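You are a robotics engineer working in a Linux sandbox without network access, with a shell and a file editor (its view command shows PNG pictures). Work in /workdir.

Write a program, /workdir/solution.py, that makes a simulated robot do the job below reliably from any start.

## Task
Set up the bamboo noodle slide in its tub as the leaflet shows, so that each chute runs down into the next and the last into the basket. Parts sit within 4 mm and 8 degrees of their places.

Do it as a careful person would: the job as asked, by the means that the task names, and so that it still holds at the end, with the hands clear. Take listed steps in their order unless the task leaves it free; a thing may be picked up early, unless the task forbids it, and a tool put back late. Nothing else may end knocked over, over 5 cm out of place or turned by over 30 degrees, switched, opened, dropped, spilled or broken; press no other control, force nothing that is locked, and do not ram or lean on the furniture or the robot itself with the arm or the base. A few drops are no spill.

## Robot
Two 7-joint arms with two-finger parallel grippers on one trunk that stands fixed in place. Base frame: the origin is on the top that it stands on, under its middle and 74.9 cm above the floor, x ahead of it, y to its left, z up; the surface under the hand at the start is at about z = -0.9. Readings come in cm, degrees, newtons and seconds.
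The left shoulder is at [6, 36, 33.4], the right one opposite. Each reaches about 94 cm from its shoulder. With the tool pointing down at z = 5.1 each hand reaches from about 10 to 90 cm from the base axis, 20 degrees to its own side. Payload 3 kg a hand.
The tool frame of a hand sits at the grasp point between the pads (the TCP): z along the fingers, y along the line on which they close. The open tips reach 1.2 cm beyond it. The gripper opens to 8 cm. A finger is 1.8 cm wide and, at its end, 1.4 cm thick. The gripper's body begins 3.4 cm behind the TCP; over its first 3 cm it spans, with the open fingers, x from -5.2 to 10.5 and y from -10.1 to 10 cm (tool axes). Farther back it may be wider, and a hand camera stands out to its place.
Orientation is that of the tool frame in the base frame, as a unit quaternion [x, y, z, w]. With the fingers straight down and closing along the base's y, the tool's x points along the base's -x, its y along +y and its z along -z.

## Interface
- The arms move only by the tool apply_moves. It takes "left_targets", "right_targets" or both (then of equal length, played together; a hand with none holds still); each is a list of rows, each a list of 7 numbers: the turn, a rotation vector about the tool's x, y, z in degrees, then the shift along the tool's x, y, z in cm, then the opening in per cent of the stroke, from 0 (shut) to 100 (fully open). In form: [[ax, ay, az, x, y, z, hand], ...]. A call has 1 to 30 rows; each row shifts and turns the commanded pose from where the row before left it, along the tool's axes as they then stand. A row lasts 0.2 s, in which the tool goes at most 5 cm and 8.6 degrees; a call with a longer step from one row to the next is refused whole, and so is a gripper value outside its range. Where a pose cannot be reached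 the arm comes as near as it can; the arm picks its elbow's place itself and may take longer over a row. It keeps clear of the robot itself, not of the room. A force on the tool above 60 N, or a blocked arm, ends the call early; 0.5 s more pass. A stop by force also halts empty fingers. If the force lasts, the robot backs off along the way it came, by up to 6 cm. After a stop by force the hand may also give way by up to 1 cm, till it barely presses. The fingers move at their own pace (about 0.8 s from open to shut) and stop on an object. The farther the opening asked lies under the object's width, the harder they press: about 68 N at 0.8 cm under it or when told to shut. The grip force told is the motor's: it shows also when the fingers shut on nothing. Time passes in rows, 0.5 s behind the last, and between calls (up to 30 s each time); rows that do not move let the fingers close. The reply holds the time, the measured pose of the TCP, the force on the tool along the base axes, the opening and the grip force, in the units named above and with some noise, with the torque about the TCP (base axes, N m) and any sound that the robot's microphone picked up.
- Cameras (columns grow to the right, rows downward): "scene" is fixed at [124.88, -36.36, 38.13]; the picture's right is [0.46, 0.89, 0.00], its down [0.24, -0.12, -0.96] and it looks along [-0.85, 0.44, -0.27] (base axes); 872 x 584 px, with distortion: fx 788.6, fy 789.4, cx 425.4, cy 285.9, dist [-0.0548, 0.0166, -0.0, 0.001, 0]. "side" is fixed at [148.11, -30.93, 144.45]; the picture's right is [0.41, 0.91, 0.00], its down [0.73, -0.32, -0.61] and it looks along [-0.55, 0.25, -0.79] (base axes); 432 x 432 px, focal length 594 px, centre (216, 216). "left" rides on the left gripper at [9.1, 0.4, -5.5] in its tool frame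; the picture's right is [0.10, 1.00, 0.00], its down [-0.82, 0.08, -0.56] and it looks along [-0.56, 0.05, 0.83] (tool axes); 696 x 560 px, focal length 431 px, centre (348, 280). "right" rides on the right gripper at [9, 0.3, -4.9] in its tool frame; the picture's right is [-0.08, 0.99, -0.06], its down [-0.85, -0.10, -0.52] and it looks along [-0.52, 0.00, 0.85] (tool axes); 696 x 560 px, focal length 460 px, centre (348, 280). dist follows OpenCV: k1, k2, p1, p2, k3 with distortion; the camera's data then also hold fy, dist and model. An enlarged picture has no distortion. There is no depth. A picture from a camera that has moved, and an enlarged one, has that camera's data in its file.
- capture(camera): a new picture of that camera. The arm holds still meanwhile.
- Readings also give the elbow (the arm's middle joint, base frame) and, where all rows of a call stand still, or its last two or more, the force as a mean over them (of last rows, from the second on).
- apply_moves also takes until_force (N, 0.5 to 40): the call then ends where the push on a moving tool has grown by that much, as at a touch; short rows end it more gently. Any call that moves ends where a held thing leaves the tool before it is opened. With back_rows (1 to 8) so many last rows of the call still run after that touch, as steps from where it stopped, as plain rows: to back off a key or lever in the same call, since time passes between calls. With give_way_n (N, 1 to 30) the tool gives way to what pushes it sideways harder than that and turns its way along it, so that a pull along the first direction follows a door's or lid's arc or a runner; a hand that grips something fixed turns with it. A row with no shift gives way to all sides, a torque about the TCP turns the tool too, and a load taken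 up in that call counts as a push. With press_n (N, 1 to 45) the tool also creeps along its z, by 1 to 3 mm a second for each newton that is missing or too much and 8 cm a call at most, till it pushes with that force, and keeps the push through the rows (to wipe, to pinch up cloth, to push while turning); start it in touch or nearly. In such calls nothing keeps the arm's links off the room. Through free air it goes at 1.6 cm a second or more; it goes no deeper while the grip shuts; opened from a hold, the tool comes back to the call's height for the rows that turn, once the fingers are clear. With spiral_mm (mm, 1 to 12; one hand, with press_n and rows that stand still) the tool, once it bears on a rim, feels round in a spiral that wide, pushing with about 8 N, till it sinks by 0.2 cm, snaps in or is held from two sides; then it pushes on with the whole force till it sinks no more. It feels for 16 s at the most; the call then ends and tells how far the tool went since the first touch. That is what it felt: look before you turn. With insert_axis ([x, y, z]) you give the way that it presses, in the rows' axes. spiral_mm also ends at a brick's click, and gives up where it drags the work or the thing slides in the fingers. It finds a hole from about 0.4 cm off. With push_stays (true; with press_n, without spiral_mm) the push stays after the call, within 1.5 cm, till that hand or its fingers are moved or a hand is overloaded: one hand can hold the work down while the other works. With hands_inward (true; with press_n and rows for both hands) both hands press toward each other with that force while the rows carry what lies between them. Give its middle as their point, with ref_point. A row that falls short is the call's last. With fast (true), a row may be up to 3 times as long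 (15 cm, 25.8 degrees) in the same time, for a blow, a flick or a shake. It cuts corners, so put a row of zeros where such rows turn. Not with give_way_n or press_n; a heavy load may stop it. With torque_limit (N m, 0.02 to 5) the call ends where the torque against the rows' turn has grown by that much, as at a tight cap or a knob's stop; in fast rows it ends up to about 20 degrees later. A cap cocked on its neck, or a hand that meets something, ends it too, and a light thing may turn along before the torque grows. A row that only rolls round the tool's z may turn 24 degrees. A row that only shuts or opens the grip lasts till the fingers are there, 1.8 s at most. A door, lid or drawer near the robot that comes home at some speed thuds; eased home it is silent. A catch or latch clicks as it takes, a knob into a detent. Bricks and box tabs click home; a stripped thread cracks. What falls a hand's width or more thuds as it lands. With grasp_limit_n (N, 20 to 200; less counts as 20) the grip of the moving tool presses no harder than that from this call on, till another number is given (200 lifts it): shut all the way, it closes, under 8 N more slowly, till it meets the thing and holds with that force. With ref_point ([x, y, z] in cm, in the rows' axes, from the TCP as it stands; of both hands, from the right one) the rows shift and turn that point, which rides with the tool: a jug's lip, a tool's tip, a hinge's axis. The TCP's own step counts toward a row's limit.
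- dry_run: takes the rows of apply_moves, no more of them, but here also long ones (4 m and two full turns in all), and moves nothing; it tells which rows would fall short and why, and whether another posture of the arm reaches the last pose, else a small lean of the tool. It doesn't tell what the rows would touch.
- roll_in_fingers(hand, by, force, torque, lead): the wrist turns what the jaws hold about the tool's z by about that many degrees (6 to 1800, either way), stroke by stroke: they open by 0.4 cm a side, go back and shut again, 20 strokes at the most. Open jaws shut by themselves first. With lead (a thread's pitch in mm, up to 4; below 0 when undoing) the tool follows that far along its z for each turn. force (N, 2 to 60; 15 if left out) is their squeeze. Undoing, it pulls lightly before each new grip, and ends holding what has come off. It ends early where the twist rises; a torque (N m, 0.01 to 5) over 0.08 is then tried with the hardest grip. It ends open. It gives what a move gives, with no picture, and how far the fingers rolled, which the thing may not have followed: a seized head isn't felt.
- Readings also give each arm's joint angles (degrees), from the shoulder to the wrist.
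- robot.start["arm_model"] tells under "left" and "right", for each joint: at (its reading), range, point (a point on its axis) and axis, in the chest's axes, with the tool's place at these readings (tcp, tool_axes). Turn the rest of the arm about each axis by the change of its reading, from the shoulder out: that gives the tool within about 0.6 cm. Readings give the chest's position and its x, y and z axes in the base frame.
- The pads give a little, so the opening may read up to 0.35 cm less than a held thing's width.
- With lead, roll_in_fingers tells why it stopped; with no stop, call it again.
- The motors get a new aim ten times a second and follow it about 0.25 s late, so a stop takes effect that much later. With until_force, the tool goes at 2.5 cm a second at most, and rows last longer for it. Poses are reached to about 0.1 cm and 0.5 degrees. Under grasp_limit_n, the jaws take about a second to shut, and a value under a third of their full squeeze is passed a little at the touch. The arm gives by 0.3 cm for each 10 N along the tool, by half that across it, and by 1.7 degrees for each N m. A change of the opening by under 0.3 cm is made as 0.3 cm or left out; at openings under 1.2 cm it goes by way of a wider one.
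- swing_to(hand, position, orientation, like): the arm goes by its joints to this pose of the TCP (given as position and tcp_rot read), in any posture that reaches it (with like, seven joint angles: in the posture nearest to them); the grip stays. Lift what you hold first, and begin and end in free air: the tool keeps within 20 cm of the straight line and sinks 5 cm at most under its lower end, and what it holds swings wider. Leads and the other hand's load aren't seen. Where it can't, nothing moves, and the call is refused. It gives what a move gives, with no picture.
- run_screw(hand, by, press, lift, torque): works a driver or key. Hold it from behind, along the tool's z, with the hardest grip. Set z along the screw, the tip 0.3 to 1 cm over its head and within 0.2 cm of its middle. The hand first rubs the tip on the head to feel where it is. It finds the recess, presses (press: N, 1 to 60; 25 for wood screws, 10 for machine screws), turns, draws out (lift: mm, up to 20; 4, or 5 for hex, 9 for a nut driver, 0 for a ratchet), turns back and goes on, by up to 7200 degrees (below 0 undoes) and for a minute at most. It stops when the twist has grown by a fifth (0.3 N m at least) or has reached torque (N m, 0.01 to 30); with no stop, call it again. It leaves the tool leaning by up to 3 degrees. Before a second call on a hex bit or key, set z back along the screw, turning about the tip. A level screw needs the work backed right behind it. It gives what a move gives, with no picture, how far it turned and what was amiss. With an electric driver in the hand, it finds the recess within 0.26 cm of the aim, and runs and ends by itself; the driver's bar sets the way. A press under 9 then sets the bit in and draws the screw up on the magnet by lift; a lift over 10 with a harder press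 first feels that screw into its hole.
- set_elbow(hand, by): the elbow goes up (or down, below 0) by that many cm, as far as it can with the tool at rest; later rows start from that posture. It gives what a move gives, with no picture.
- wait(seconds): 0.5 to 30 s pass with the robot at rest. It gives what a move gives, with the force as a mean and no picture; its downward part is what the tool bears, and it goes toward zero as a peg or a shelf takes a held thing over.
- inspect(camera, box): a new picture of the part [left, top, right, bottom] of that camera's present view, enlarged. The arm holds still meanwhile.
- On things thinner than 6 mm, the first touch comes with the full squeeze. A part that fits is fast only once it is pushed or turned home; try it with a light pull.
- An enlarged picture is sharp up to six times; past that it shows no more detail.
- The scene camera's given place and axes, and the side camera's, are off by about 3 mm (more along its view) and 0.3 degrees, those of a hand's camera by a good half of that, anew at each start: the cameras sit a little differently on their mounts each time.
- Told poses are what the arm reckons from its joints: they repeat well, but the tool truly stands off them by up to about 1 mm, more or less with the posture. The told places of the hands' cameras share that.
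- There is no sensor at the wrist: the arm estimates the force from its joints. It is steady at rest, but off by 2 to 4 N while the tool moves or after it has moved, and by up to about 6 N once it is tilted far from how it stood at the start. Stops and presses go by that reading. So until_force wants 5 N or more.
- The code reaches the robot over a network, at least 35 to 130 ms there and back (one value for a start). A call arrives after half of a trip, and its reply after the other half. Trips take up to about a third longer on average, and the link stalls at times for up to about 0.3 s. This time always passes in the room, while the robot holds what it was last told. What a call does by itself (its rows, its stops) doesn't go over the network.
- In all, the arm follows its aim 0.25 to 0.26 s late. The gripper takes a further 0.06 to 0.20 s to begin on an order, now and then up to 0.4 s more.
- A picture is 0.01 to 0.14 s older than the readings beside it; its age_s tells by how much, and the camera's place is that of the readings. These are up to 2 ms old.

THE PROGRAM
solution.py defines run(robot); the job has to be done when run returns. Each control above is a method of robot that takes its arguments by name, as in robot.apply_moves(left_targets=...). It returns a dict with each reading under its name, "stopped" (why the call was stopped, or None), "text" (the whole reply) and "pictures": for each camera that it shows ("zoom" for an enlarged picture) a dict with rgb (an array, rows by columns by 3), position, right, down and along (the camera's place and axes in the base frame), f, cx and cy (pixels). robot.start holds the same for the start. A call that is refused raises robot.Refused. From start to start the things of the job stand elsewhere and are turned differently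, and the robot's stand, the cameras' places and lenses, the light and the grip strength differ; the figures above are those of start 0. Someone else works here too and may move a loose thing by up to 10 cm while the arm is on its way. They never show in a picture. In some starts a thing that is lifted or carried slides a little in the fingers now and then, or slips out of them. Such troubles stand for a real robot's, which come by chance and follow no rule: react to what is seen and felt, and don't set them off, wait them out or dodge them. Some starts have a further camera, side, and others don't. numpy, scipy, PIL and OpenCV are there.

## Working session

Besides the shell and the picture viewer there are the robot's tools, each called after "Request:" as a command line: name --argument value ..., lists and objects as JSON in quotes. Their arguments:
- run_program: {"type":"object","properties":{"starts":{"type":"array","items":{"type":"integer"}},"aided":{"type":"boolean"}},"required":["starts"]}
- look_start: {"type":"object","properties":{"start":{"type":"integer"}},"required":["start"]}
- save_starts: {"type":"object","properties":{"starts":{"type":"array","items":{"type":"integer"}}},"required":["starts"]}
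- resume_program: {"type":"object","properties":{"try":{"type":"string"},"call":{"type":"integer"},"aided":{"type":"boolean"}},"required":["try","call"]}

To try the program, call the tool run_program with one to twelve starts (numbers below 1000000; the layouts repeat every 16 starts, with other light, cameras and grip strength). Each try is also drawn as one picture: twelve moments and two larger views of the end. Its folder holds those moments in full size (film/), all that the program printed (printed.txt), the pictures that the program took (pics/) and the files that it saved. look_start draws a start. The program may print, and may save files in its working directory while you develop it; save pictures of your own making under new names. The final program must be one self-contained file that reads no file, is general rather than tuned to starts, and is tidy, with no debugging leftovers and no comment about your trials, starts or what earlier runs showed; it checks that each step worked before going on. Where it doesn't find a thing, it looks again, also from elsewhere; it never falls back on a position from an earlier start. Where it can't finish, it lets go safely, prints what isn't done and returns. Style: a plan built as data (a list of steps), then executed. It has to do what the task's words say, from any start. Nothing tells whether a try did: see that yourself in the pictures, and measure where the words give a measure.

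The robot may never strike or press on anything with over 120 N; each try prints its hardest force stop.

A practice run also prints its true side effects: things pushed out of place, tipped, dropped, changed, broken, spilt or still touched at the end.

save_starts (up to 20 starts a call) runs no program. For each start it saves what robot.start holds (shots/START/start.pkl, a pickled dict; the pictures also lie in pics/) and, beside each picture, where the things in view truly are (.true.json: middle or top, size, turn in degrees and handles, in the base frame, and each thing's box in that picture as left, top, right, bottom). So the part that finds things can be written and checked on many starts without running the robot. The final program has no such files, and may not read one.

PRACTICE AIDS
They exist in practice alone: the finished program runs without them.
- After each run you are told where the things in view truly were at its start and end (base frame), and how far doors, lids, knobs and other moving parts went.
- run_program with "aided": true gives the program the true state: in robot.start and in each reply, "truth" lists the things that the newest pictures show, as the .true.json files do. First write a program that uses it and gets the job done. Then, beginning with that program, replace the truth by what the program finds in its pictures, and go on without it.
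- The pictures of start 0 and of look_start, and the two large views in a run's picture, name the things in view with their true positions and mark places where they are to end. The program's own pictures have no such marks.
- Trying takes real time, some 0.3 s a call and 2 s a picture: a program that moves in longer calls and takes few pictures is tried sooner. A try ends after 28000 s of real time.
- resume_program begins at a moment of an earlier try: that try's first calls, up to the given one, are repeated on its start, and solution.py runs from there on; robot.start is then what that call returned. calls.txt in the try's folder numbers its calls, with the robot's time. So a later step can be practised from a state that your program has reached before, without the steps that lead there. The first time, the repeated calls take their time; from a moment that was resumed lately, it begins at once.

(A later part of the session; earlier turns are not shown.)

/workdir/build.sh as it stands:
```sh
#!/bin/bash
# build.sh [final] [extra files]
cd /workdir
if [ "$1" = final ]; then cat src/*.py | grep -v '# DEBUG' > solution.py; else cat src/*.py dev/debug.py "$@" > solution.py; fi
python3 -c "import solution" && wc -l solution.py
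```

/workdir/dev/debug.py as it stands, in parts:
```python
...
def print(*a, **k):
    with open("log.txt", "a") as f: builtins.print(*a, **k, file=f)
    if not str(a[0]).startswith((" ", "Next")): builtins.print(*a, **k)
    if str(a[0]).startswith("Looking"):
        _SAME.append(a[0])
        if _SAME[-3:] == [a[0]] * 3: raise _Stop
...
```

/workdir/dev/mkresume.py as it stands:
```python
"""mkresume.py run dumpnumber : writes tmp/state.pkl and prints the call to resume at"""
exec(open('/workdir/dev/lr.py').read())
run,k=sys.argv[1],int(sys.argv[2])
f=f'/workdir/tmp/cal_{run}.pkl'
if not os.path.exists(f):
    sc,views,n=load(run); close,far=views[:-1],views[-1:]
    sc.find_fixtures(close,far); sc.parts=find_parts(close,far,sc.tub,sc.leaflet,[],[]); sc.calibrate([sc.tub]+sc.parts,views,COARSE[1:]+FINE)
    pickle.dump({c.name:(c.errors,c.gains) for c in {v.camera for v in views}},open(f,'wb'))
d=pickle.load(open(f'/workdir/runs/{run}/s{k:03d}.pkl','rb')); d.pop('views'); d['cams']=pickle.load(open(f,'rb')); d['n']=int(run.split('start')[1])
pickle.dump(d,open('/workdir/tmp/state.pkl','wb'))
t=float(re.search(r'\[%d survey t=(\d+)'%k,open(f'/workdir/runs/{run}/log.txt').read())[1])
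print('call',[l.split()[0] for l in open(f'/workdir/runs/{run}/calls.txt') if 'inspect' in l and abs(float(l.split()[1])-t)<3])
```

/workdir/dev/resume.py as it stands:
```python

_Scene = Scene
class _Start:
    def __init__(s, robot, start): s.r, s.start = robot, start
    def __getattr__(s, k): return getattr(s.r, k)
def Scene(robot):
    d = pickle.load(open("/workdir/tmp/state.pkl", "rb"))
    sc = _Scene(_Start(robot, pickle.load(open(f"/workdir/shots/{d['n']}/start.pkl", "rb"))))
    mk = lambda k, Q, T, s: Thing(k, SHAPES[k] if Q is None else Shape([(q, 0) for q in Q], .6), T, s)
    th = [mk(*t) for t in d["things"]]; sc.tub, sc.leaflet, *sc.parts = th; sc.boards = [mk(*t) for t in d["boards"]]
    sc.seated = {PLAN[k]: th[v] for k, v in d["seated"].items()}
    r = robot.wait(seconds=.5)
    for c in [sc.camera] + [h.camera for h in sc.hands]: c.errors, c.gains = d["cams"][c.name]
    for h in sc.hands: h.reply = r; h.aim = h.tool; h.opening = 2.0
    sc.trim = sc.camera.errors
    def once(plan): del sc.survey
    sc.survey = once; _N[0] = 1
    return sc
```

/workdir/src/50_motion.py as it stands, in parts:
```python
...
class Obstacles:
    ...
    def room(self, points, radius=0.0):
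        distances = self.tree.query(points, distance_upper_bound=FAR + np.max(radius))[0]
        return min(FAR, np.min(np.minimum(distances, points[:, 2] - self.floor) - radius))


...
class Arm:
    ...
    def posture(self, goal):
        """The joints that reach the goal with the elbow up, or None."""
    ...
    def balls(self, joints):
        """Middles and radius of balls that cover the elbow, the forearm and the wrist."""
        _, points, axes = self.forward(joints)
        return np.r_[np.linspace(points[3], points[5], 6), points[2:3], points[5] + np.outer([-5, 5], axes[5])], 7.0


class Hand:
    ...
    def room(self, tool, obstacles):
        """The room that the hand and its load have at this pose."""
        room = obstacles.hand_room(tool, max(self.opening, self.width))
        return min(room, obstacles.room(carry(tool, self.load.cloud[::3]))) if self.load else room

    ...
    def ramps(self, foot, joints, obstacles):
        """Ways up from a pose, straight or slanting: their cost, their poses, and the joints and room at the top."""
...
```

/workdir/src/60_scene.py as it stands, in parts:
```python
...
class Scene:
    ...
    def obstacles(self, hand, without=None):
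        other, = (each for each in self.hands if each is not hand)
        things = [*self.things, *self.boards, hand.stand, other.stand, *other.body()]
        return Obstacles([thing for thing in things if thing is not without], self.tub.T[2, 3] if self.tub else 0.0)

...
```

View /workdir/tmp/m.jpg

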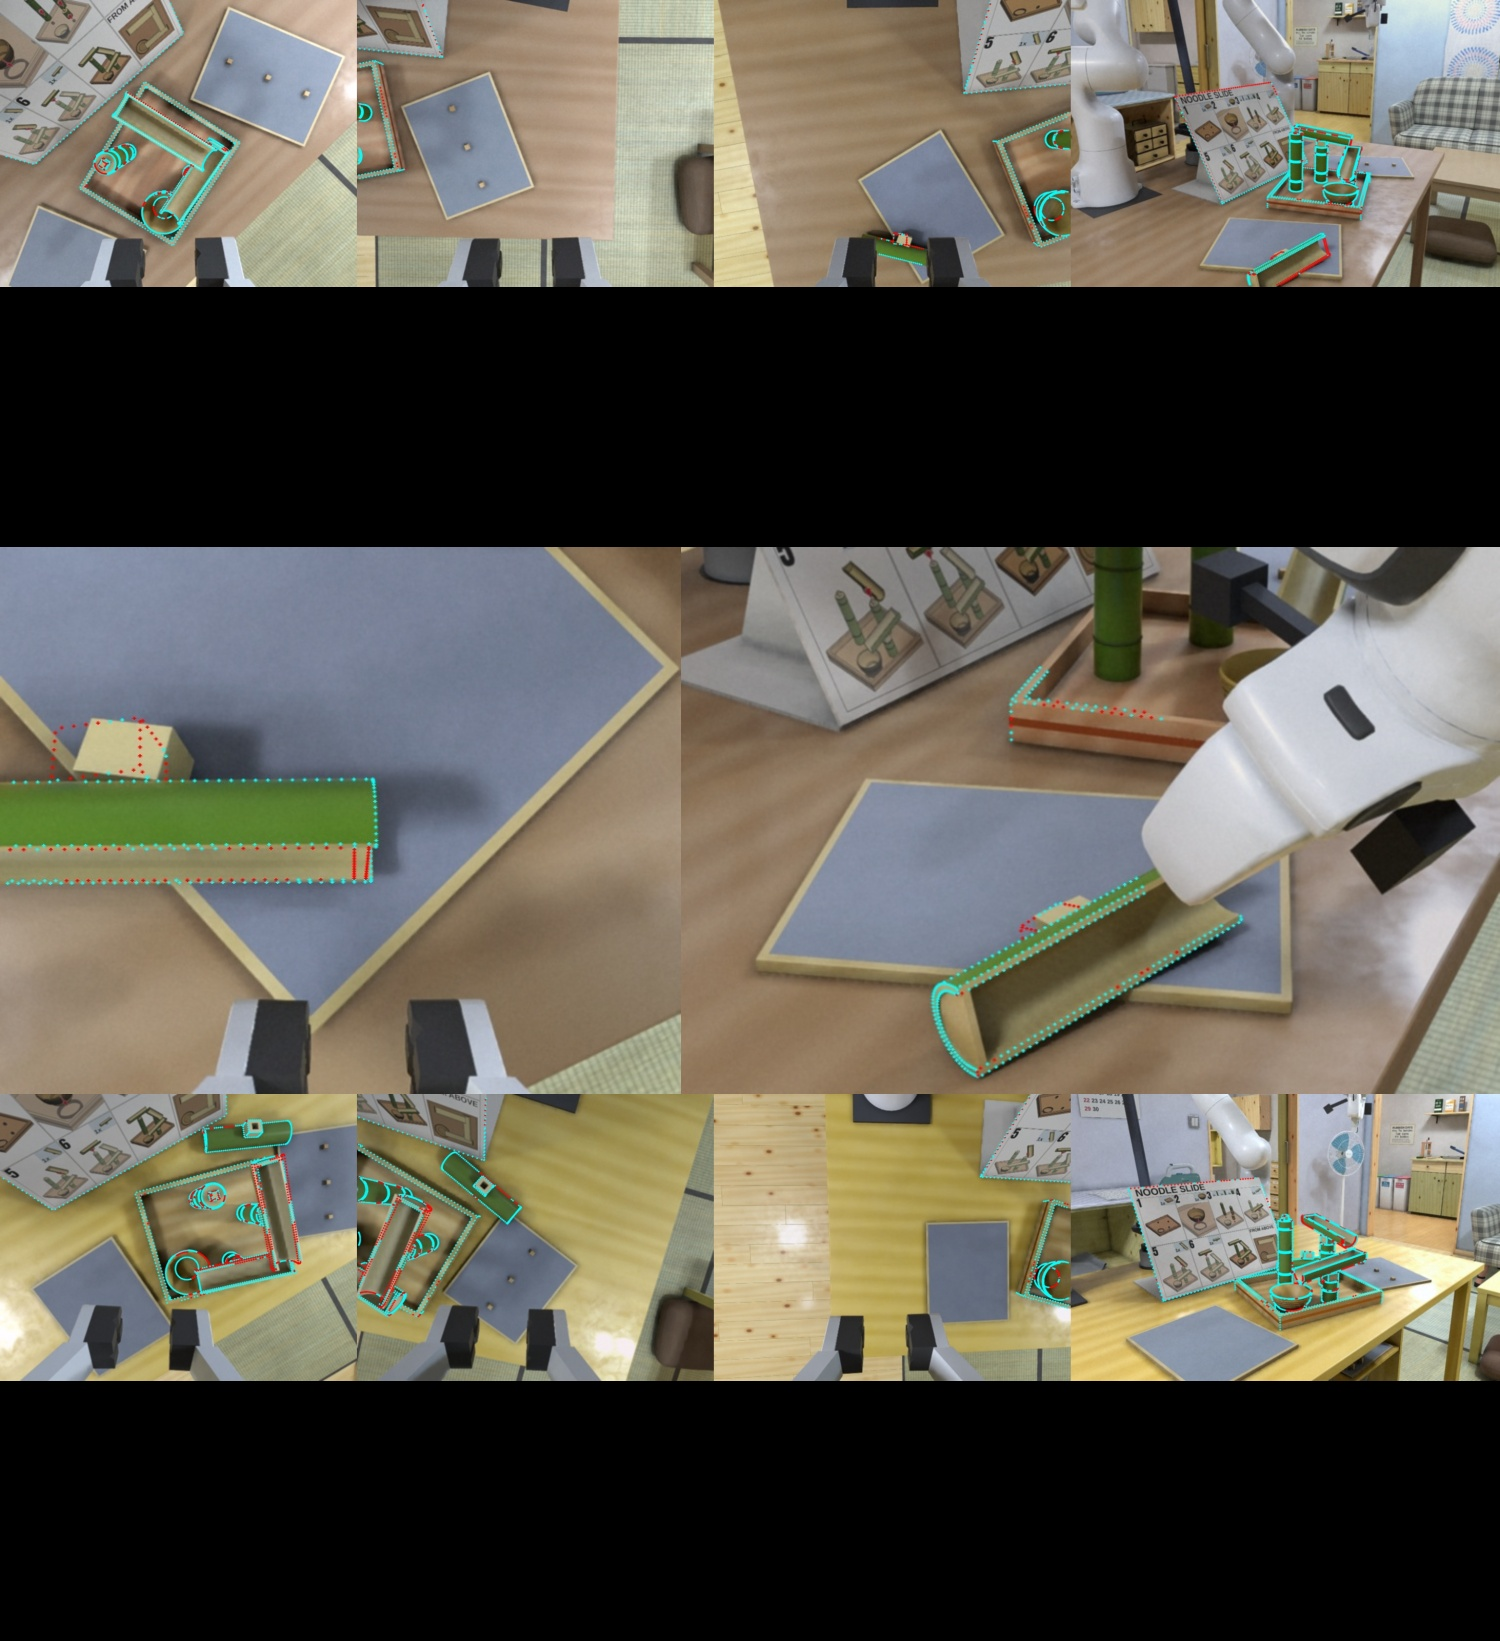

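```bash
cd /workdir && tail -32 runs/015_start40/calls.txt | cut -c1-200; cat src/40_search.py
```

```text
424 821.5 s apply_moves
425 821.6 s capture
426 821.7 s dry_run
427 826.7 s apply_moves
428 826.7 s capture
429 826.8 s dry_run
430 829.8 s apply_moves
431 829.8 s capture
432 830.0 s dry_run
433 834.3 s apply_moves
434 834.4 s capture
435 834.5 s dry_run
436 839.7 s apply_moves
437 839.7 s capture
438 839.9 s dry_run
439 845.8 s apply_moves
440 847.1 s swing_to
441 847.1 s inspect
442 865.4 s dry_run
443 871.9 s apply_moves
444 873.1 s apply_moves
445 873.1 s capture
446 873.2 s inspect
447 873.6 s inspect
448 874.9 s apply_moves
449 876.0 s apply_moves
450 876.8 s apply_moves
451 878.1 s apply_moves
452 881.4 s apply_moves
453 882.4 s apply_moves
454 883.3 s apply_moves
455 886.7 s apply_moves
# ---------------------------------------------------------------- finding things anywhere on the table

CELL, LAYER, WAYS = 0.4, 0.8, 8
FIRST_CELL, CELLS = np.array([0.0, -74.0]), (230, 370)    # the area within reach of the arms
SURE, LIKELY = 0.5, 0.42    # scores at which a find is taken at once, and when nothing better turns up


def pixel_rays(view, step=1):
    u, v = ((np.arange(0, n, step) + (step - 1) / 2 - c) / view.f for n, c in zip(view.extent, view.centre))
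    return np.dstack([*np.meshgrid(u, v), np.ones((len(v), len(u)))])


def open_pixels(view, others=()):
    """1 where the view shows the table and what is on it, 0 where something is in the way."""
    rays, eye = pixel_rays(view, 8) @ view.T[:3, :3].T, view.T[:3, 3]
    ground = eye + rays * (eye[2] + 2) / np.maximum(-rays[..., 2:], 0.1)
    seen = view.sees(ground.reshape(-1, 3), others).reshape(rays.shape[:2]).astype(np.float32)
    return cv2.resize(cv2.erode(seen, np.ones((3, 3))), tuple(view.extent))


def marks(view):
    """For each pixel: how much it looks like a level edge that runs in each of the WAYS, and how green it is."""
    level = cv2.blur(view.rgb, (7, 7)) + 20
    dx, dy = (cv2.Sobel(view.rgb, -1, *order, scale=0.25) / level @ CONTRAST for order in ((1, 0), (0, 1)))
    xx, yy, xy = np.sum(dx * dx, 2), np.sum(dy * dy, 2), np.sum(dx * dy, 2)
    slope = np.arctan2(2 * xy, xx - yy) / 2
    across = np.dstack([np.cos(slope), np.sin(slope)])
    normal = np.dstack([across, -np.sum(across * pixel_rays(view)[..., :2], 2)]) @ view.T[:3, :3].T
    way = np.arctan2(normal[..., :1], -normal[..., 1:2]) - np.arange(WAYS) * np.pi / WAYS
    clear = (xx + yy) / (xx + yy + (4 * FAINT_EDGE) ** 2)
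    edges = clear[..., None] * np.maximum(np.cos(2 * way.astype(np.float32)), 0) ** 2
    edges = cv2.blur(cv2.dilate(edges, np.ones((3, 3))), (3, 3))
    return np.dstack([edges - cv2.blur(edges, (31, 31)), cv2.blur(is_green(view.rgb), (3, 3))])


def from_above(view, image, z):
    """The view's image, laid on the cells of a level plane: rows go along x, columns along y."""
    lens = np.array([[view.f, 0, view.centre[0]], [0, view.f, view.centre[1]], [0, 0, 1]])
    plane = np.array([[0, CELL, FIRST_CELL[0]], [CELL, 0, FIRST_CELL[1]], [0, 0, z], [0, 0, 1]])
    return cv2.warpPerspective(image, lens @ inverse(view.T)[:3] @ plane, CELLS[::-1],
                               flags=cv2.INTER_LINEAR | cv2.WARP_INVERSE_MAP)


def stencil(thing):
    """The points at which the thing leaves marks when seen from above, and which mark each leaves."""
    shape, rotation = thing.shape, thing.T[:3, :3]
    index = shape.outline(thing.inward(thing.middle + [1, 2, 60]))[0]
    index = index[np.abs(shape.edge_ways[index] @ rotation[2]) < 0.5]
    ways = shape.edge_ways[index] @ rotation.T
    green = shape.cloud[((shape.paint == GREEN) & (shape.normals @ rotation[2] > -0.05))[shape.cloud_faces]][::7]
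    points = thing.outward(np.r_[shape.edge_points[index], green])
    kinds = np.r_[np.arctan2(ways[:, 1], ways[:, 0]) * WAYS / np.pi, np.full(len(green), np.nan)]
    some = np.linspace(0, len(points) - 1, min(len(points), 120)).astype(int)
    return points[some], kinds[some]


class Volume:
    """The marks that the views agree on, in layers of cells over the table; known things are left out."""

    def __init__(self, views, heights, known=()):
        self.heights = np.asarray(heights)
        total = np.zeros((len(heights), *CELLS, WAYS + 2), np.float32)
        for view in views:
            seen = open_pixels(view, known)[..., None]
            image = np.dstack([marks(view) * seen, seen])
            for layer, z in zip(total, heights):
                layer += from_above(view, image, z)
        self.marks = np.ascontiguousarray((total[..., :-1] / (total[..., -1:] + 0.7)).transpose(0, 3, 1, 2))

    def guesses(self, models, yaws, count, levels=1):
        """The best places and yaws for the models, which are given at the table's origin, up to levels layers high."""
        found = []
        for model in models:
            points, kinds = stencil(model)
            layers = np.abs(points[:, 2:] - self.heights).argmin(1)
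            for yaw in yaws:
                cells = (carry(turn("z", yaw), points)[:, :2] / CELL).round().astype(int)
                channels = np.nan_to_num((kinds + yaw * WAYS / 180).round() % WAYS, nan=WAYS).astype(int)
                rows, columns = self.marks.shape[2:] - np.ptp(cells, axis=0)
                votes = np.zeros((min(levels, len(self.heights) - layers.max()), rows, columns), np.float32)
                for (i, j), layer, channel in zip(cells - cells.min(0), layers, channels):
                    votes += self.marks[layer:layer + len(votes), channel, i:i + rows, j:j + columns]
                for _ in range(5):
                    level, i, j = np.unravel_index(votes.argmax(), votes.shape)
                    place = shift(*FIRST_CELL + ([i, j] - cells.min(0)) * CELL, level * LAYER)
                    found.append((votes[level, i, j] / len(points), model.at(place @ turn("z", yaw) @ model.T)))
                    votes[:, max(i - 8, 0):i + 9, max(j - 8, 0):j + 9] = -np.inf
        kept = []
        for _, guess in sorted(found, key=lambda entry: -entry[0]):
            if all(np.greater(apart(guess.T, other.T), (1.5, 25)).any() for other in kept):
                kept.append(guess)
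                if len(kept) == count:
                    break
        return kept


def find_tub(views, before, parts):
    """Finds the tub; the first time, also the size of the kit and the table's height."""
    models = [before.at(shift(z=before.T[2, 3]))] if before else [
        Thing("tub", SHAPES["tub"], shift(z=z), size) for size in np.arange(0.9, 1.11, 0.04) for z in (-1.2, -0.4, 0.4)]
    guesses = Volume(views, np.arange(-2, 5, LAYER)).guesses(models, range(0, 360, 3), 5)
    tub = best_fit(guesses + copies([before]), views, parts, resize=not before)
    return best_fit(jogged(tub), views, parts, COARSE[2:], resize=not before)


def jogged(tub):
    """The tub and copies of it a rim's width aside, since the rim's two edges are easily mixed up."""
    return [tub.at(tub.T @ shift(x, y)) for x, y in [(0, 0), *itertools.product((-0.6, 0.6), repeat=2)]]


def find_leaflet(views, before, tub, parts):
    model = Thing("leaflet", SHAPES["leaflet"], shift(z=tub.T[2, 3]))
    volume = Volume(views, [model.corners[:, 2].min(), model.corners[:, 2].max()])
    guesses = volume.guesses([model], range(-60, 61, 2), 6) + copies([before])
    return best_fit(guesses, views, [tub, *parts], (2, 1.4) + COARSE)


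def copies(things):
    return [thing.at(thing.T) for thing in things if thing]


def overlap(a, b):
    return np.mean(cKDTree(a.cloud).query(b.cloud, distance_upper_bound=0.5)[0] < 1) > 0.12


def find_parts(close, far, tub, leaflet, known, hints):
    """Finds the parts of the kit that aren't known: at the hinted poses or standing, else lying, else in any pose."""
    views, table = close + far, tub.T[2, 3]
    parts, doubtful = list(known), []
    for attitudes, levels, least in ((STANDING, 3, SURE), (FALLEN, 3, SURE), (LODGED, 14, LIKELY)):
        wanted = KIT - Counter(part.kind for part in parts)
        if not wanted:
            break
        volume = Volume(close, table + np.arange(0, 24, LAYER), [leaflet, *parts])
        guesses = copies(hints) if attitudes is STANDING else []
        for kind, count in wanted.items():
            for attitude in attitudes[kind]:
                model = resting(Thing(kind, SHAPES[kind], attitude, tub.size), 0, 0, table)
                yaws = range(0, 360, 6) if model.tilt > 1 or kind == "chute" else [0]
                guesses += volume.guesses([model], yaws, 1 + 2 * count, levels)
        doubtful += [best_fit([guess], views, [tub, leaflet, *parts]) for guess in guesses]
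        while doubtful := [guess for guess in doubtful if wanted[guess.kind] and guess.score > 0.2
                           and not any(overlap(part, guess) for part in parts)]:
            best = max(doubtful, key=lambda guess: judge(guess, views, [tub, leaflet, *parts]))
            if best.kind == "chute":
                turn_to_wall(best, views, [tub, leaflet, *parts])
            if refit(best, views, [tub, leaflet, *parts]) < least:
                break
            parts.append(best)
            wanted[best.kind] -= 1
    return parts


def find_boards(views, table, parts):
    """The blue boards that the parts are laid out on. The one with the chutes has a row of pegs."""
    def way_to_chutes(frame):
        return sum(np.linalg.norm(part.middle[:2] - frame[0]) for part in parts if part.kind == "chute")

    blue = sum(from_above(view, (view.rgb[..., 2] > 1.12 * view.rgb[..., 0] + 2) * open_pixels(view), table + BOARD)
               for view in views)
    labels, count = ndimage.label(ndimage.binary_closing(ndimage.binary_opening(blue > 1.5), iterations=8))
    frames = [cv2.minAreaRect(np.float32(FIRST_CELL + np.argwhere(labels == k + 1) * CELL)) for k in range(count)]
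    boards = []
    for middle, sides, yaw in sorted(frames, key=way_to_chutes):
        width, length = np.sort(sides) + 1.4
        if width > 15 and length < 33:
            faces = block(length / 2, width / 2, BOARD)
            for x in () if boards else (-length / 3, 0, length / 3):
                faces += block(0.7, 0.7, BOARD, at=shift(x, 0, BOARD))
            T = shift(*middle, table) @ turn("z", yaw + 90 * (sides[0] < sides[1]))
            boards.append(Thing("board", Shape(faces, 0.6), T))
    return boards
```

```bash
cd /workdir && sed -n '/^class Trace/,$p' src/30_fit.py; cat dev/lr.py; ls runs/015_start40/pics | tail -8
```

```text
class Trace:
    """The edges of a thing that a view should show, and the search for them in the picture."""

    def __init__(self, thing, view, others=()):
        self.thing, self.view = thing, view
        index, paints = thing.shape.outline(thing.inward(view.T[:3, 3]))
        seen = view.sees(thing.outward(thing.shape.edge_points[index]), others)
        self.index, paints = index[seen], paints[seen]
        self.share = seen.mean()
        self.dark = (paints[:, 0] == DARK) * 1.0 - (paints[:, 1] == DARK)
        self.green = ((paints[:, 0] == GREEN) * 1.0 - (paints[:, 1] == GREEN)) * (self.dark == 0)

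    def search(self, reach):
        """Looks across each edge, up to reach cm away. Sets how far off it was found, and how clearly."""
        thing, view = self.thing, self.view
        self.points = thing.outward(thing.shape.edge_points[self.index])
        pixels, depth = view.project(self.points)
        ahead = view.project(self.points + 0.01 * thing.shape.edge_ways[self.index] @ thing.T[:3, :3].T)[0]
        along = unit(ahead - pixels)
        left = np.c_[along[:, 1], -along[:, 0]]
        self.pixel = depth / view.f
        span = np.maximum(reach / self.pixel, 2.0)
        stride = np.maximum(span / 24, 0.7)
        half = int(np.ceil(np.max(span / stride))) + 2
        offsets = np.arange(-half, half + 1) * stride[:, None]
        line = pixels[:, None] + offsets[..., None] * left[:, None]
        spread = (np.clip(0.05 / self.pixel, 0.8, 3.0)[:, None] * along)[:, None]
        rgb = sum(view.colours(line + k * spread) for k in (-2, -1, 0, 1, 2)) / 5
        change = rgb[:, 2:] - rgb[:, :-2]
        level = ndimage.uniform_filter1d(rgb, 7, axis=1)[:, 1:-1] + 20
        strength = np.linalg.norm(change / level @ CONTRAST, axis=2)
        green = greenness(rgb)
        wrong = (self.dark[:, None] * change.sum(2) > 0) | (self.green[:, None] * (green[:, 2:] - green[:, :-2]) < 0)
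        steep = np.linalg.norm(change @ CONTRAST, axis=2)
        before, here, after = steep[:, :-2], steep[:, 1:-1], steep[:, 2:]
        peak = (here >= before) & (here > after) & ~wrong[:, 1:-1] & view.framed(line[:, 2:-2], 1)
        found = offsets[:, 2:-2] + stride[:, None] * (after - before) / np.maximum(4 * here - 2 * (before + after), 1e-6)
        clear = np.where(peak, strength[:, 1:-1] ** 2 / (strength[:, 1:-1] ** 2 + (2 * FAINT_EDGE) ** 2), 0)
        found = np.where(peak, found, 0)
        merit = clear * strength[:, 1:-1] ** 0.3 * np.exp(-(found / span[:, None]) ** 2)
        best = np.arange(len(pixels)), merit.argmax(1)
        self.off, self.clear, self.span = found[best] * self.pixel, clear[best], span * self.pixel
        slant = np.sum(left * (pixels - view.centre), 1) / view.f
        self.across = np.c_[left, -slant] @ view.T[:3, :3].T
        return self

    def weights(self, off):
        noise = 0.03 ** 2 + (0.5 * self.pixel) ** 2
        return self.clear / noise / (1 + (off / (0.35 * self.span)) ** 2) ** 2

    def by_pose(self, pivot):
        """How the edges move in the picture with a turn about the pivot and with a shift."""
        return np.c_[np.cross(self.points - pivot, self.across), self.across]

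    def by_errors(self):
        """How they move with the errors of the camera."""
        return -self.by_pose(self.view.told[:3, 3]) @ self.view.by_errors.T

    def hits(self):
        self.search(0.12)
        return self.clear * np.exp(-self.off ** 2 / (0.07 ** 2 + self.pixel ** 2))


def traces(thing, views, others=()):
    near = [view for view in views if view.framed(view.project(thing.cloud[::5])[0]).any()]
    others = [other for other in others if other is not thing]
    return [trace for trace in (Trace(thing, view, others) for view in near) if len(trace.index) >= 12]


def robust_step(found, slopes, stiffness, pull=0.0):
    """The least-squares step that lays the edges on those found, with little heed to strays."""
    step = np.zeros(len(stiffness))
    for soften in (3.0, 1.7, 1.0):
        normal, right = np.diag(stiffness), stiffness * pull
        for trace, slope in zip(found, slopes):
            weight = trace.weights((trace.off - slope @ step) / soften)
            normal, right = normal + slope.T @ (slope * weight[:, None]), right + slope.T @ (weight * trace.off)
        step = np.linalg.solve(normal, right)
    return step


TRUST = 30    # weight of what is known of the cameras, since neighbouring edge points err alike
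COARSE = (0.9, 0.6, 0.4, 0.25, 0.15)
FINE = (0.3, 0.18, 0.1, 0.07)


def fit(things, views, others=(), reaches=FINE, cameras=(), rigid=True, resize=False):
    """Moves things onto their edges in the views, as one rigid group or each on its own. Only parts may tilt.

    The errors of the given cameras, and with resize the size of the things, are fitted along with them.
    """
    groups = [things] if rigid else [[thing] for thing in things]
    others = [*things, *(other for other in others if other not in things)]
    stiffness = np.concatenate([*([3e3 if group[0].kind in KIT else 1e10] * 2 + [1e3] + [100] * 3 for group in groups),
                                [1e3 if resize else 1e14], *(TRUST / camera.SPREAD ** 2 for camera in cameras)])
    pull, count = np.zeros(len(stiffness)), 6 * len(groups)
    for reach in reaches:
        found = [trace for thing in things for trace in traces(thing, views, others)]
        for _ in range(2 if found else 0):
            pivots = [group[0].middle for group in groups]
            slopes = [np.column_stack([*(trace.by_pose(at) * (trace.thing in group) for group, at in zip(groups, pivots)),
                                       np.sum((trace.points - trace.thing.T[:3, 3]) * trace.across, 1),
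                                       *(trace.by_errors() * (camera is trace.view.camera) for camera in cameras)])
                      for trace in (trace.search(reach) for trace in found)]
            step = robust_step(found, slopes, stiffness, pull)
            pull[count + 1:] -= step[count + 1:]
            for group, pivot, change in zip(groups, pivots, step[:count].reshape(-1, 6)):
                for thing in group:
                    thing.T, thing.size = nudged(thing.T, change, pivot), thing.size * (1 + step[count])
            for camera, change in zip(cameras, step[count + 1:].reshape(-1, 13)):
                camera.errors = camera.errors + change


def judge(thing, views, others=()):
    """Sets and returns the thing's score: how well the views bear out its edges and its green, from 0 to 1."""
    found = traces(thing, views, others)
    thing.score = 0.0
    if found and max(trace.share for trace in found) > 0.2:
        colours, paints = map(np.concatenate, zip(*(trace.view.skin(thing, others) for trace in found)))
        green, plain = (is_green(colours[paints == paint]) for paint in (GREEN, PLAIN))
        few = 0.15 * len(paints) + 1
        missing, surplus = np.sum(1 - green) / (len(green) + few), plain.sum() / (len(plain) + few)
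        due = 0.78 if thing.kind in SHOULDER else 1.0    # a post has edges that are too fine to show
        thing.score = np.concatenate([trace.hits() for trace in found]).mean() / due * (1 - missing) * (1 - surplus)
    return thing.score


def best_fit(guesses, views, others=(), reaches=COARSE, **options):
    for guess in guesses:
        fit([guess], views, others, reaches, **options)
    return max(guesses, key=lambda guess: judge(guess, views, others))


def turn_to_tenon(post, views, others):
    """Turns a post about its axis till its square tenon matches the views."""
    def match(degrees):
        found = traces(Thing("tenon", TENON, top @ turn("z", degrees), post.size), views, others)
        return sum(np.sum(trace.hits() / (trace.pixel + 0.03)) for trace in found)

    others = [other for other in others if other is not post]
    top = post.T @ shift(z=SHOULDER[post.kind] * post.size)
    post.T = post.T @ turn("z", max(sorted(range(-45, 45, 5), key=abs), key=match))


def turn_to_wall(chute, views, others):
    """Turns a chute end for end if its end wall and its socket match the views better that way."""
    def match(guess):
        refit(guess, views, others)
        return sum(np.sum(trace.hits() - 0.4) for trace in traces(guess, views, others))

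    chute.T = max(chute.at(chute.T), chute.at(chute.T @ PIPE @ turn("z", 180) @ inverse(PIPE)), key=match).T


def refit(part, views, others, guesses=(), tenon_shows=True):
    """Fits a part anew that may have shifted a little, above all along its length. Returns its score."""
    others, before = [other for other in others if other is not part], part.T
    length = PIPE[:3, 0] if part.kind == "chute" else UP
    guesses = [part.at(T) for T in (*guesses, *(part.T @ shift(*length * by) for by in (0, -1.4, 1.4)))]
    part.T = best_fit([part.at(part.T), best_fit(guesses, views, others)], views, others, FINE).T
    if part.kind in SHOULDER and tenon_shows:
        turn_to_tenon(part, views, others)
        fit([part], views, others, FINE[2:])
    elif part.kind != "chute":
        part.T = twisted_like(part.T, before)
    return judge(part, views, others)


def balance_white(paper, views):
    """Sets the gains of each camera so that the paper looks white."""
    for camera in {view.camera for view in views}:
        own = [view for view in views if view.camera is camera]
        colours = np.concatenate([view.skin(paper)[0] for view in own]) + 1
        if len(colours) > 20:
            pale = colours[colours.min(1) >= np.median(colours.min(1))]
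            gains = np.median(pale[:, 1:2] / pale, axis=0)
            camera.gains *= gains
            for view in own:
                view.rgb *= gains


"""load surveys from a run's pics"""
import pickle,sys,time,glob,json,os,re
sys.path.insert(0,'/workdir')
exec(''.join(open(f).read() for f in sorted(glob.glob(os.environ.get('SRC','/workdir/src')+'/*.py'))))
from mont import mont
from truth import truth
np.set_printoptions(suppress=True,linewidth=200,precision=2)
def debug(*a): pass
def draw(view,things,scale=1):
    im=cv2.resize(view.rgb[...,::-1].clip(0,255).astype('u1'),None,fx=scale,fy=scale,interpolation=cv2.INTER_CUBIC)
    for th in things:
        for t in traces(th,[view],[o for o in things if o is not th]):
            h=t.hits()
            for p,x in zip(view.project(t.points)[0],h): cv2.circle(im,tuple(int(v) for v in ((p+.5)*scale-.5)*16),20,(0,0,255) if x<.4 else (255,255,0),-1,cv2.LINE_AA,4)
    return im
def pic(f):
    d=json.load(open(f)); d['rgb']=cv2.imread(f[:-5]+'.png')[...,::-1].copy(); return d
def scene_of(run):
    n=int(run.split('start')[-1])
    class Fake: start=pickle.load(open(f'/workdir/shots/{n}/start.pkl','rb'))
    return Scene(Fake()),n
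def put(h,T,w=2.0):
    h.reply={h.name+'_position':T[:3,3],h.name+'_tcp_rot':Rotation.from_matrix(T[:3,:3]).as_quat(),h.name+'_gripper_width':w,h.name+'_joint angles':h.arm.posture(T)}
    if h.reply[h.name+'_joint angles'] is None: h.reply[h.name+'_joint angles']=h.arm.posture(h.home)
    h.aim=T
def view_of(sc,f,w=2.0):
    p=pic(f); c=f[:-5].split('_')[-1]; c='scene' if c=='zoom' else c
    for h in sc.hands: put(h,camera_pose(p)@inverse(h.eye) if h.name==c else h.home,w)
    return sc.view(p,next((h for h in sc.hands if h.name==c),None))
def files(run):
    return sorted((f for f in glob.glob(f'/workdir/runs/{run}/pics/*.json') if '/000_' not in f),key=lambda f:int(os.path.basename(f).split('_')[0]))
def surveys(run):
    """lists of files: runs of >=6 hand pictures and the zoom after them"""
    out,cur=[],[]
    for f in files(run):
        if f.endswith('zoom.json'):
            if len(cur)>=6: out.append(cur+[f])
            cur=[]
        else: cur.append(f)
    return out
def load(run,k=0):
    sc,n=scene_of(run)
    return sc,[view_of(sc,f) for f in surveys(run)[k]],n
def true_of(th,n): return min(truth(n),key=lambda x:np.linalg.norm(np.array(x['centre'])-th.middle))
def near(th,n):
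    x=true_of(th,n)
    per={'basket':1,'chute':360,'tub':360}.get(th.kind,90)
    return f"{th.kind[:3]} {th.score:.2f} {np.linalg.norm(th.middle-x['centre']):.2f}/{wrap(heading(th.T[:3,0])-x['yaw'],per):.0f}"
RUNS=[f'011_start{n}' for n in (32,33,34,36,37,38,39,40,41,42,44,45)]+[f'008_start{n}' for n in [0,17,2,3,20,5,6,23,9,13,30,47]]
486_zoom.json
486_zoom.png
491_right.json
491_right.png
492_zoom.json
492_zoom.png
493_zoom.json
493_zoom.png
```

```bash
cd /workdir && export OMP_NUM_THREADS=1 OPENBLAS_NUM_THREADS=1; ls shots | tr '\n' ' '; python3 dev/mkresume.py 015_start40 31; cat > tmp/x2.py <<'EOF'

def run(robot):
    sc = Scene(robot); hand = sc.hands[1]
    print("J", hand.joints, "post", hand.arm.posture(hand.aim), hand.arm.limits.T)
    print("T", robot.start["text"][:600])
    ob = sc.obstacles(hand)
    print("room", hand.room(hand.aim, ob), ob.room(*hand.arm.balls(hand.joints)), "ramps", len(hand.ramps(hand.aim, hand.joints, ob)), hand.aim[:3, 3])
EOF
./build.sh dev/resume.py tmp/x2.py
```

```text
0 1 10 11 12 13 14 15 16 17 18 19 2 20 21 22 23 24 25 26 27 28 29 3 30 31 32 33 34 36 37 38 39 4 40 41 42 44 45 46 47 5 6 7 8 9 call ['441']
1744 solution.py
```

Request:
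resume_program --try "015_start40" --call 455

```text
start 40: the program ran to its end; ended at 888 s after 1 calls; force stops 0; side effects: none; picture: runs/016_start40/film.png
truly, at the start (base frame, cm): noodle tub middle [49.2, 1.2, 1.5], turned 112.0 degrees; catch basket middle [65.9, -23.0, 2.7], turned 23.0 degrees; short bamboo post middle [49.8, -39.5, 3.7], turned 8.0 degrees; bamboo chute middle [54.9, 34.2, 3.5], turned 122.0 degrees; medium bamboo post middle [50.4, -22.6, 6.5], turned 84.0 degrees; bamboo chute middle [45.3, 29.2, 3.5], turned 124.0 degrees; tall bamboo post middle [42.7, -26.5, 9.2], turned -61.0 degrees; bamboo chute middle [34.0, 27.4, 3.5], turned -158.0 degrees; noodle slide leaflet middle [22.3, -0.7, 13.3], turned 95.0 degrees; chute board middle [47.6, 29.8, 0.8], turned 122.0 degrees; bamboo post board middle [57.3, -27.6, 0.4], turned 121.0 degrees
truly, at the end (base frame, cm): noodle tub middle [49.2, 1.2, 1.5], turned 112.0 degrees; catch basket middle [57.3, -3.4, 3.1], turned 84.0 degrees; short bamboo post middle [54.7, 5.5, 4.1], turned 112.0 degrees; bamboo chute middle [54.6, 5.6, 8.7], turned -68.0 degrees; medium bamboo post middle [44.7, 7.0, 6.9], turned 113.0 degrees; bamboo chute middle [44.6, 7.0, 14.2], turned 22.0 degrees; tall bamboo post middle [43.2, -2.8, 9.6], turned -68.0 degrees; bamboo chute middle [65.0, -34.0, 2.6], turned 71.0 degrees; bamboo post board middle [57.3, -27.6, 0.4], turned 121.0 degrees
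J [ -2.   78.4  13.7  27.4   1.6 112.4  15.7] post [  2.03  75.73   0.    31.48  13.72 111.05  12.6 ] [[-164.  -99. -164.   30. -164.  -33. -209.]
 [ 164.   99.  164.  174.  164.  179.  119.]]
T t: 886.7
left_position: [32.01, 58.98, 41.38]
left_tcp_rot: [-0.258, 0.966, 0.001, 0.002]
left_ft_force: [1.7, -1.0, -0.1]
left_ft_torque: [0.0, 0.14, 0.0]
left_gripper_width: 1.99
left_gripper_force: 0.0
left_joint angles: [-40.8, -38.9, -0.5, 142.6, -0.3, 76.1, -11.2]
left_elbow: [-4.2, 27.29, 63.19]
right_position: [72.03, -28.49, 8.68]
right_tcp_rot: [0.083, 0.935, 0.077, -0.335]
right_ft_force: [-1.9, 2.5, 0.6]
right_ft_torque: [-0.25, -0.24, 0.09]
right_gripper_width: 2.0
right_gripper_force: 0.1
right_joint angles: [-1.9, 78.5, 13.7, 27.2, 1.6, 112.4, 15.7]
right_elbow: [38.6, -35.19, 3
room 4.0 4.0 ramps 12 [ 71.91 -28.34   8.62]
```

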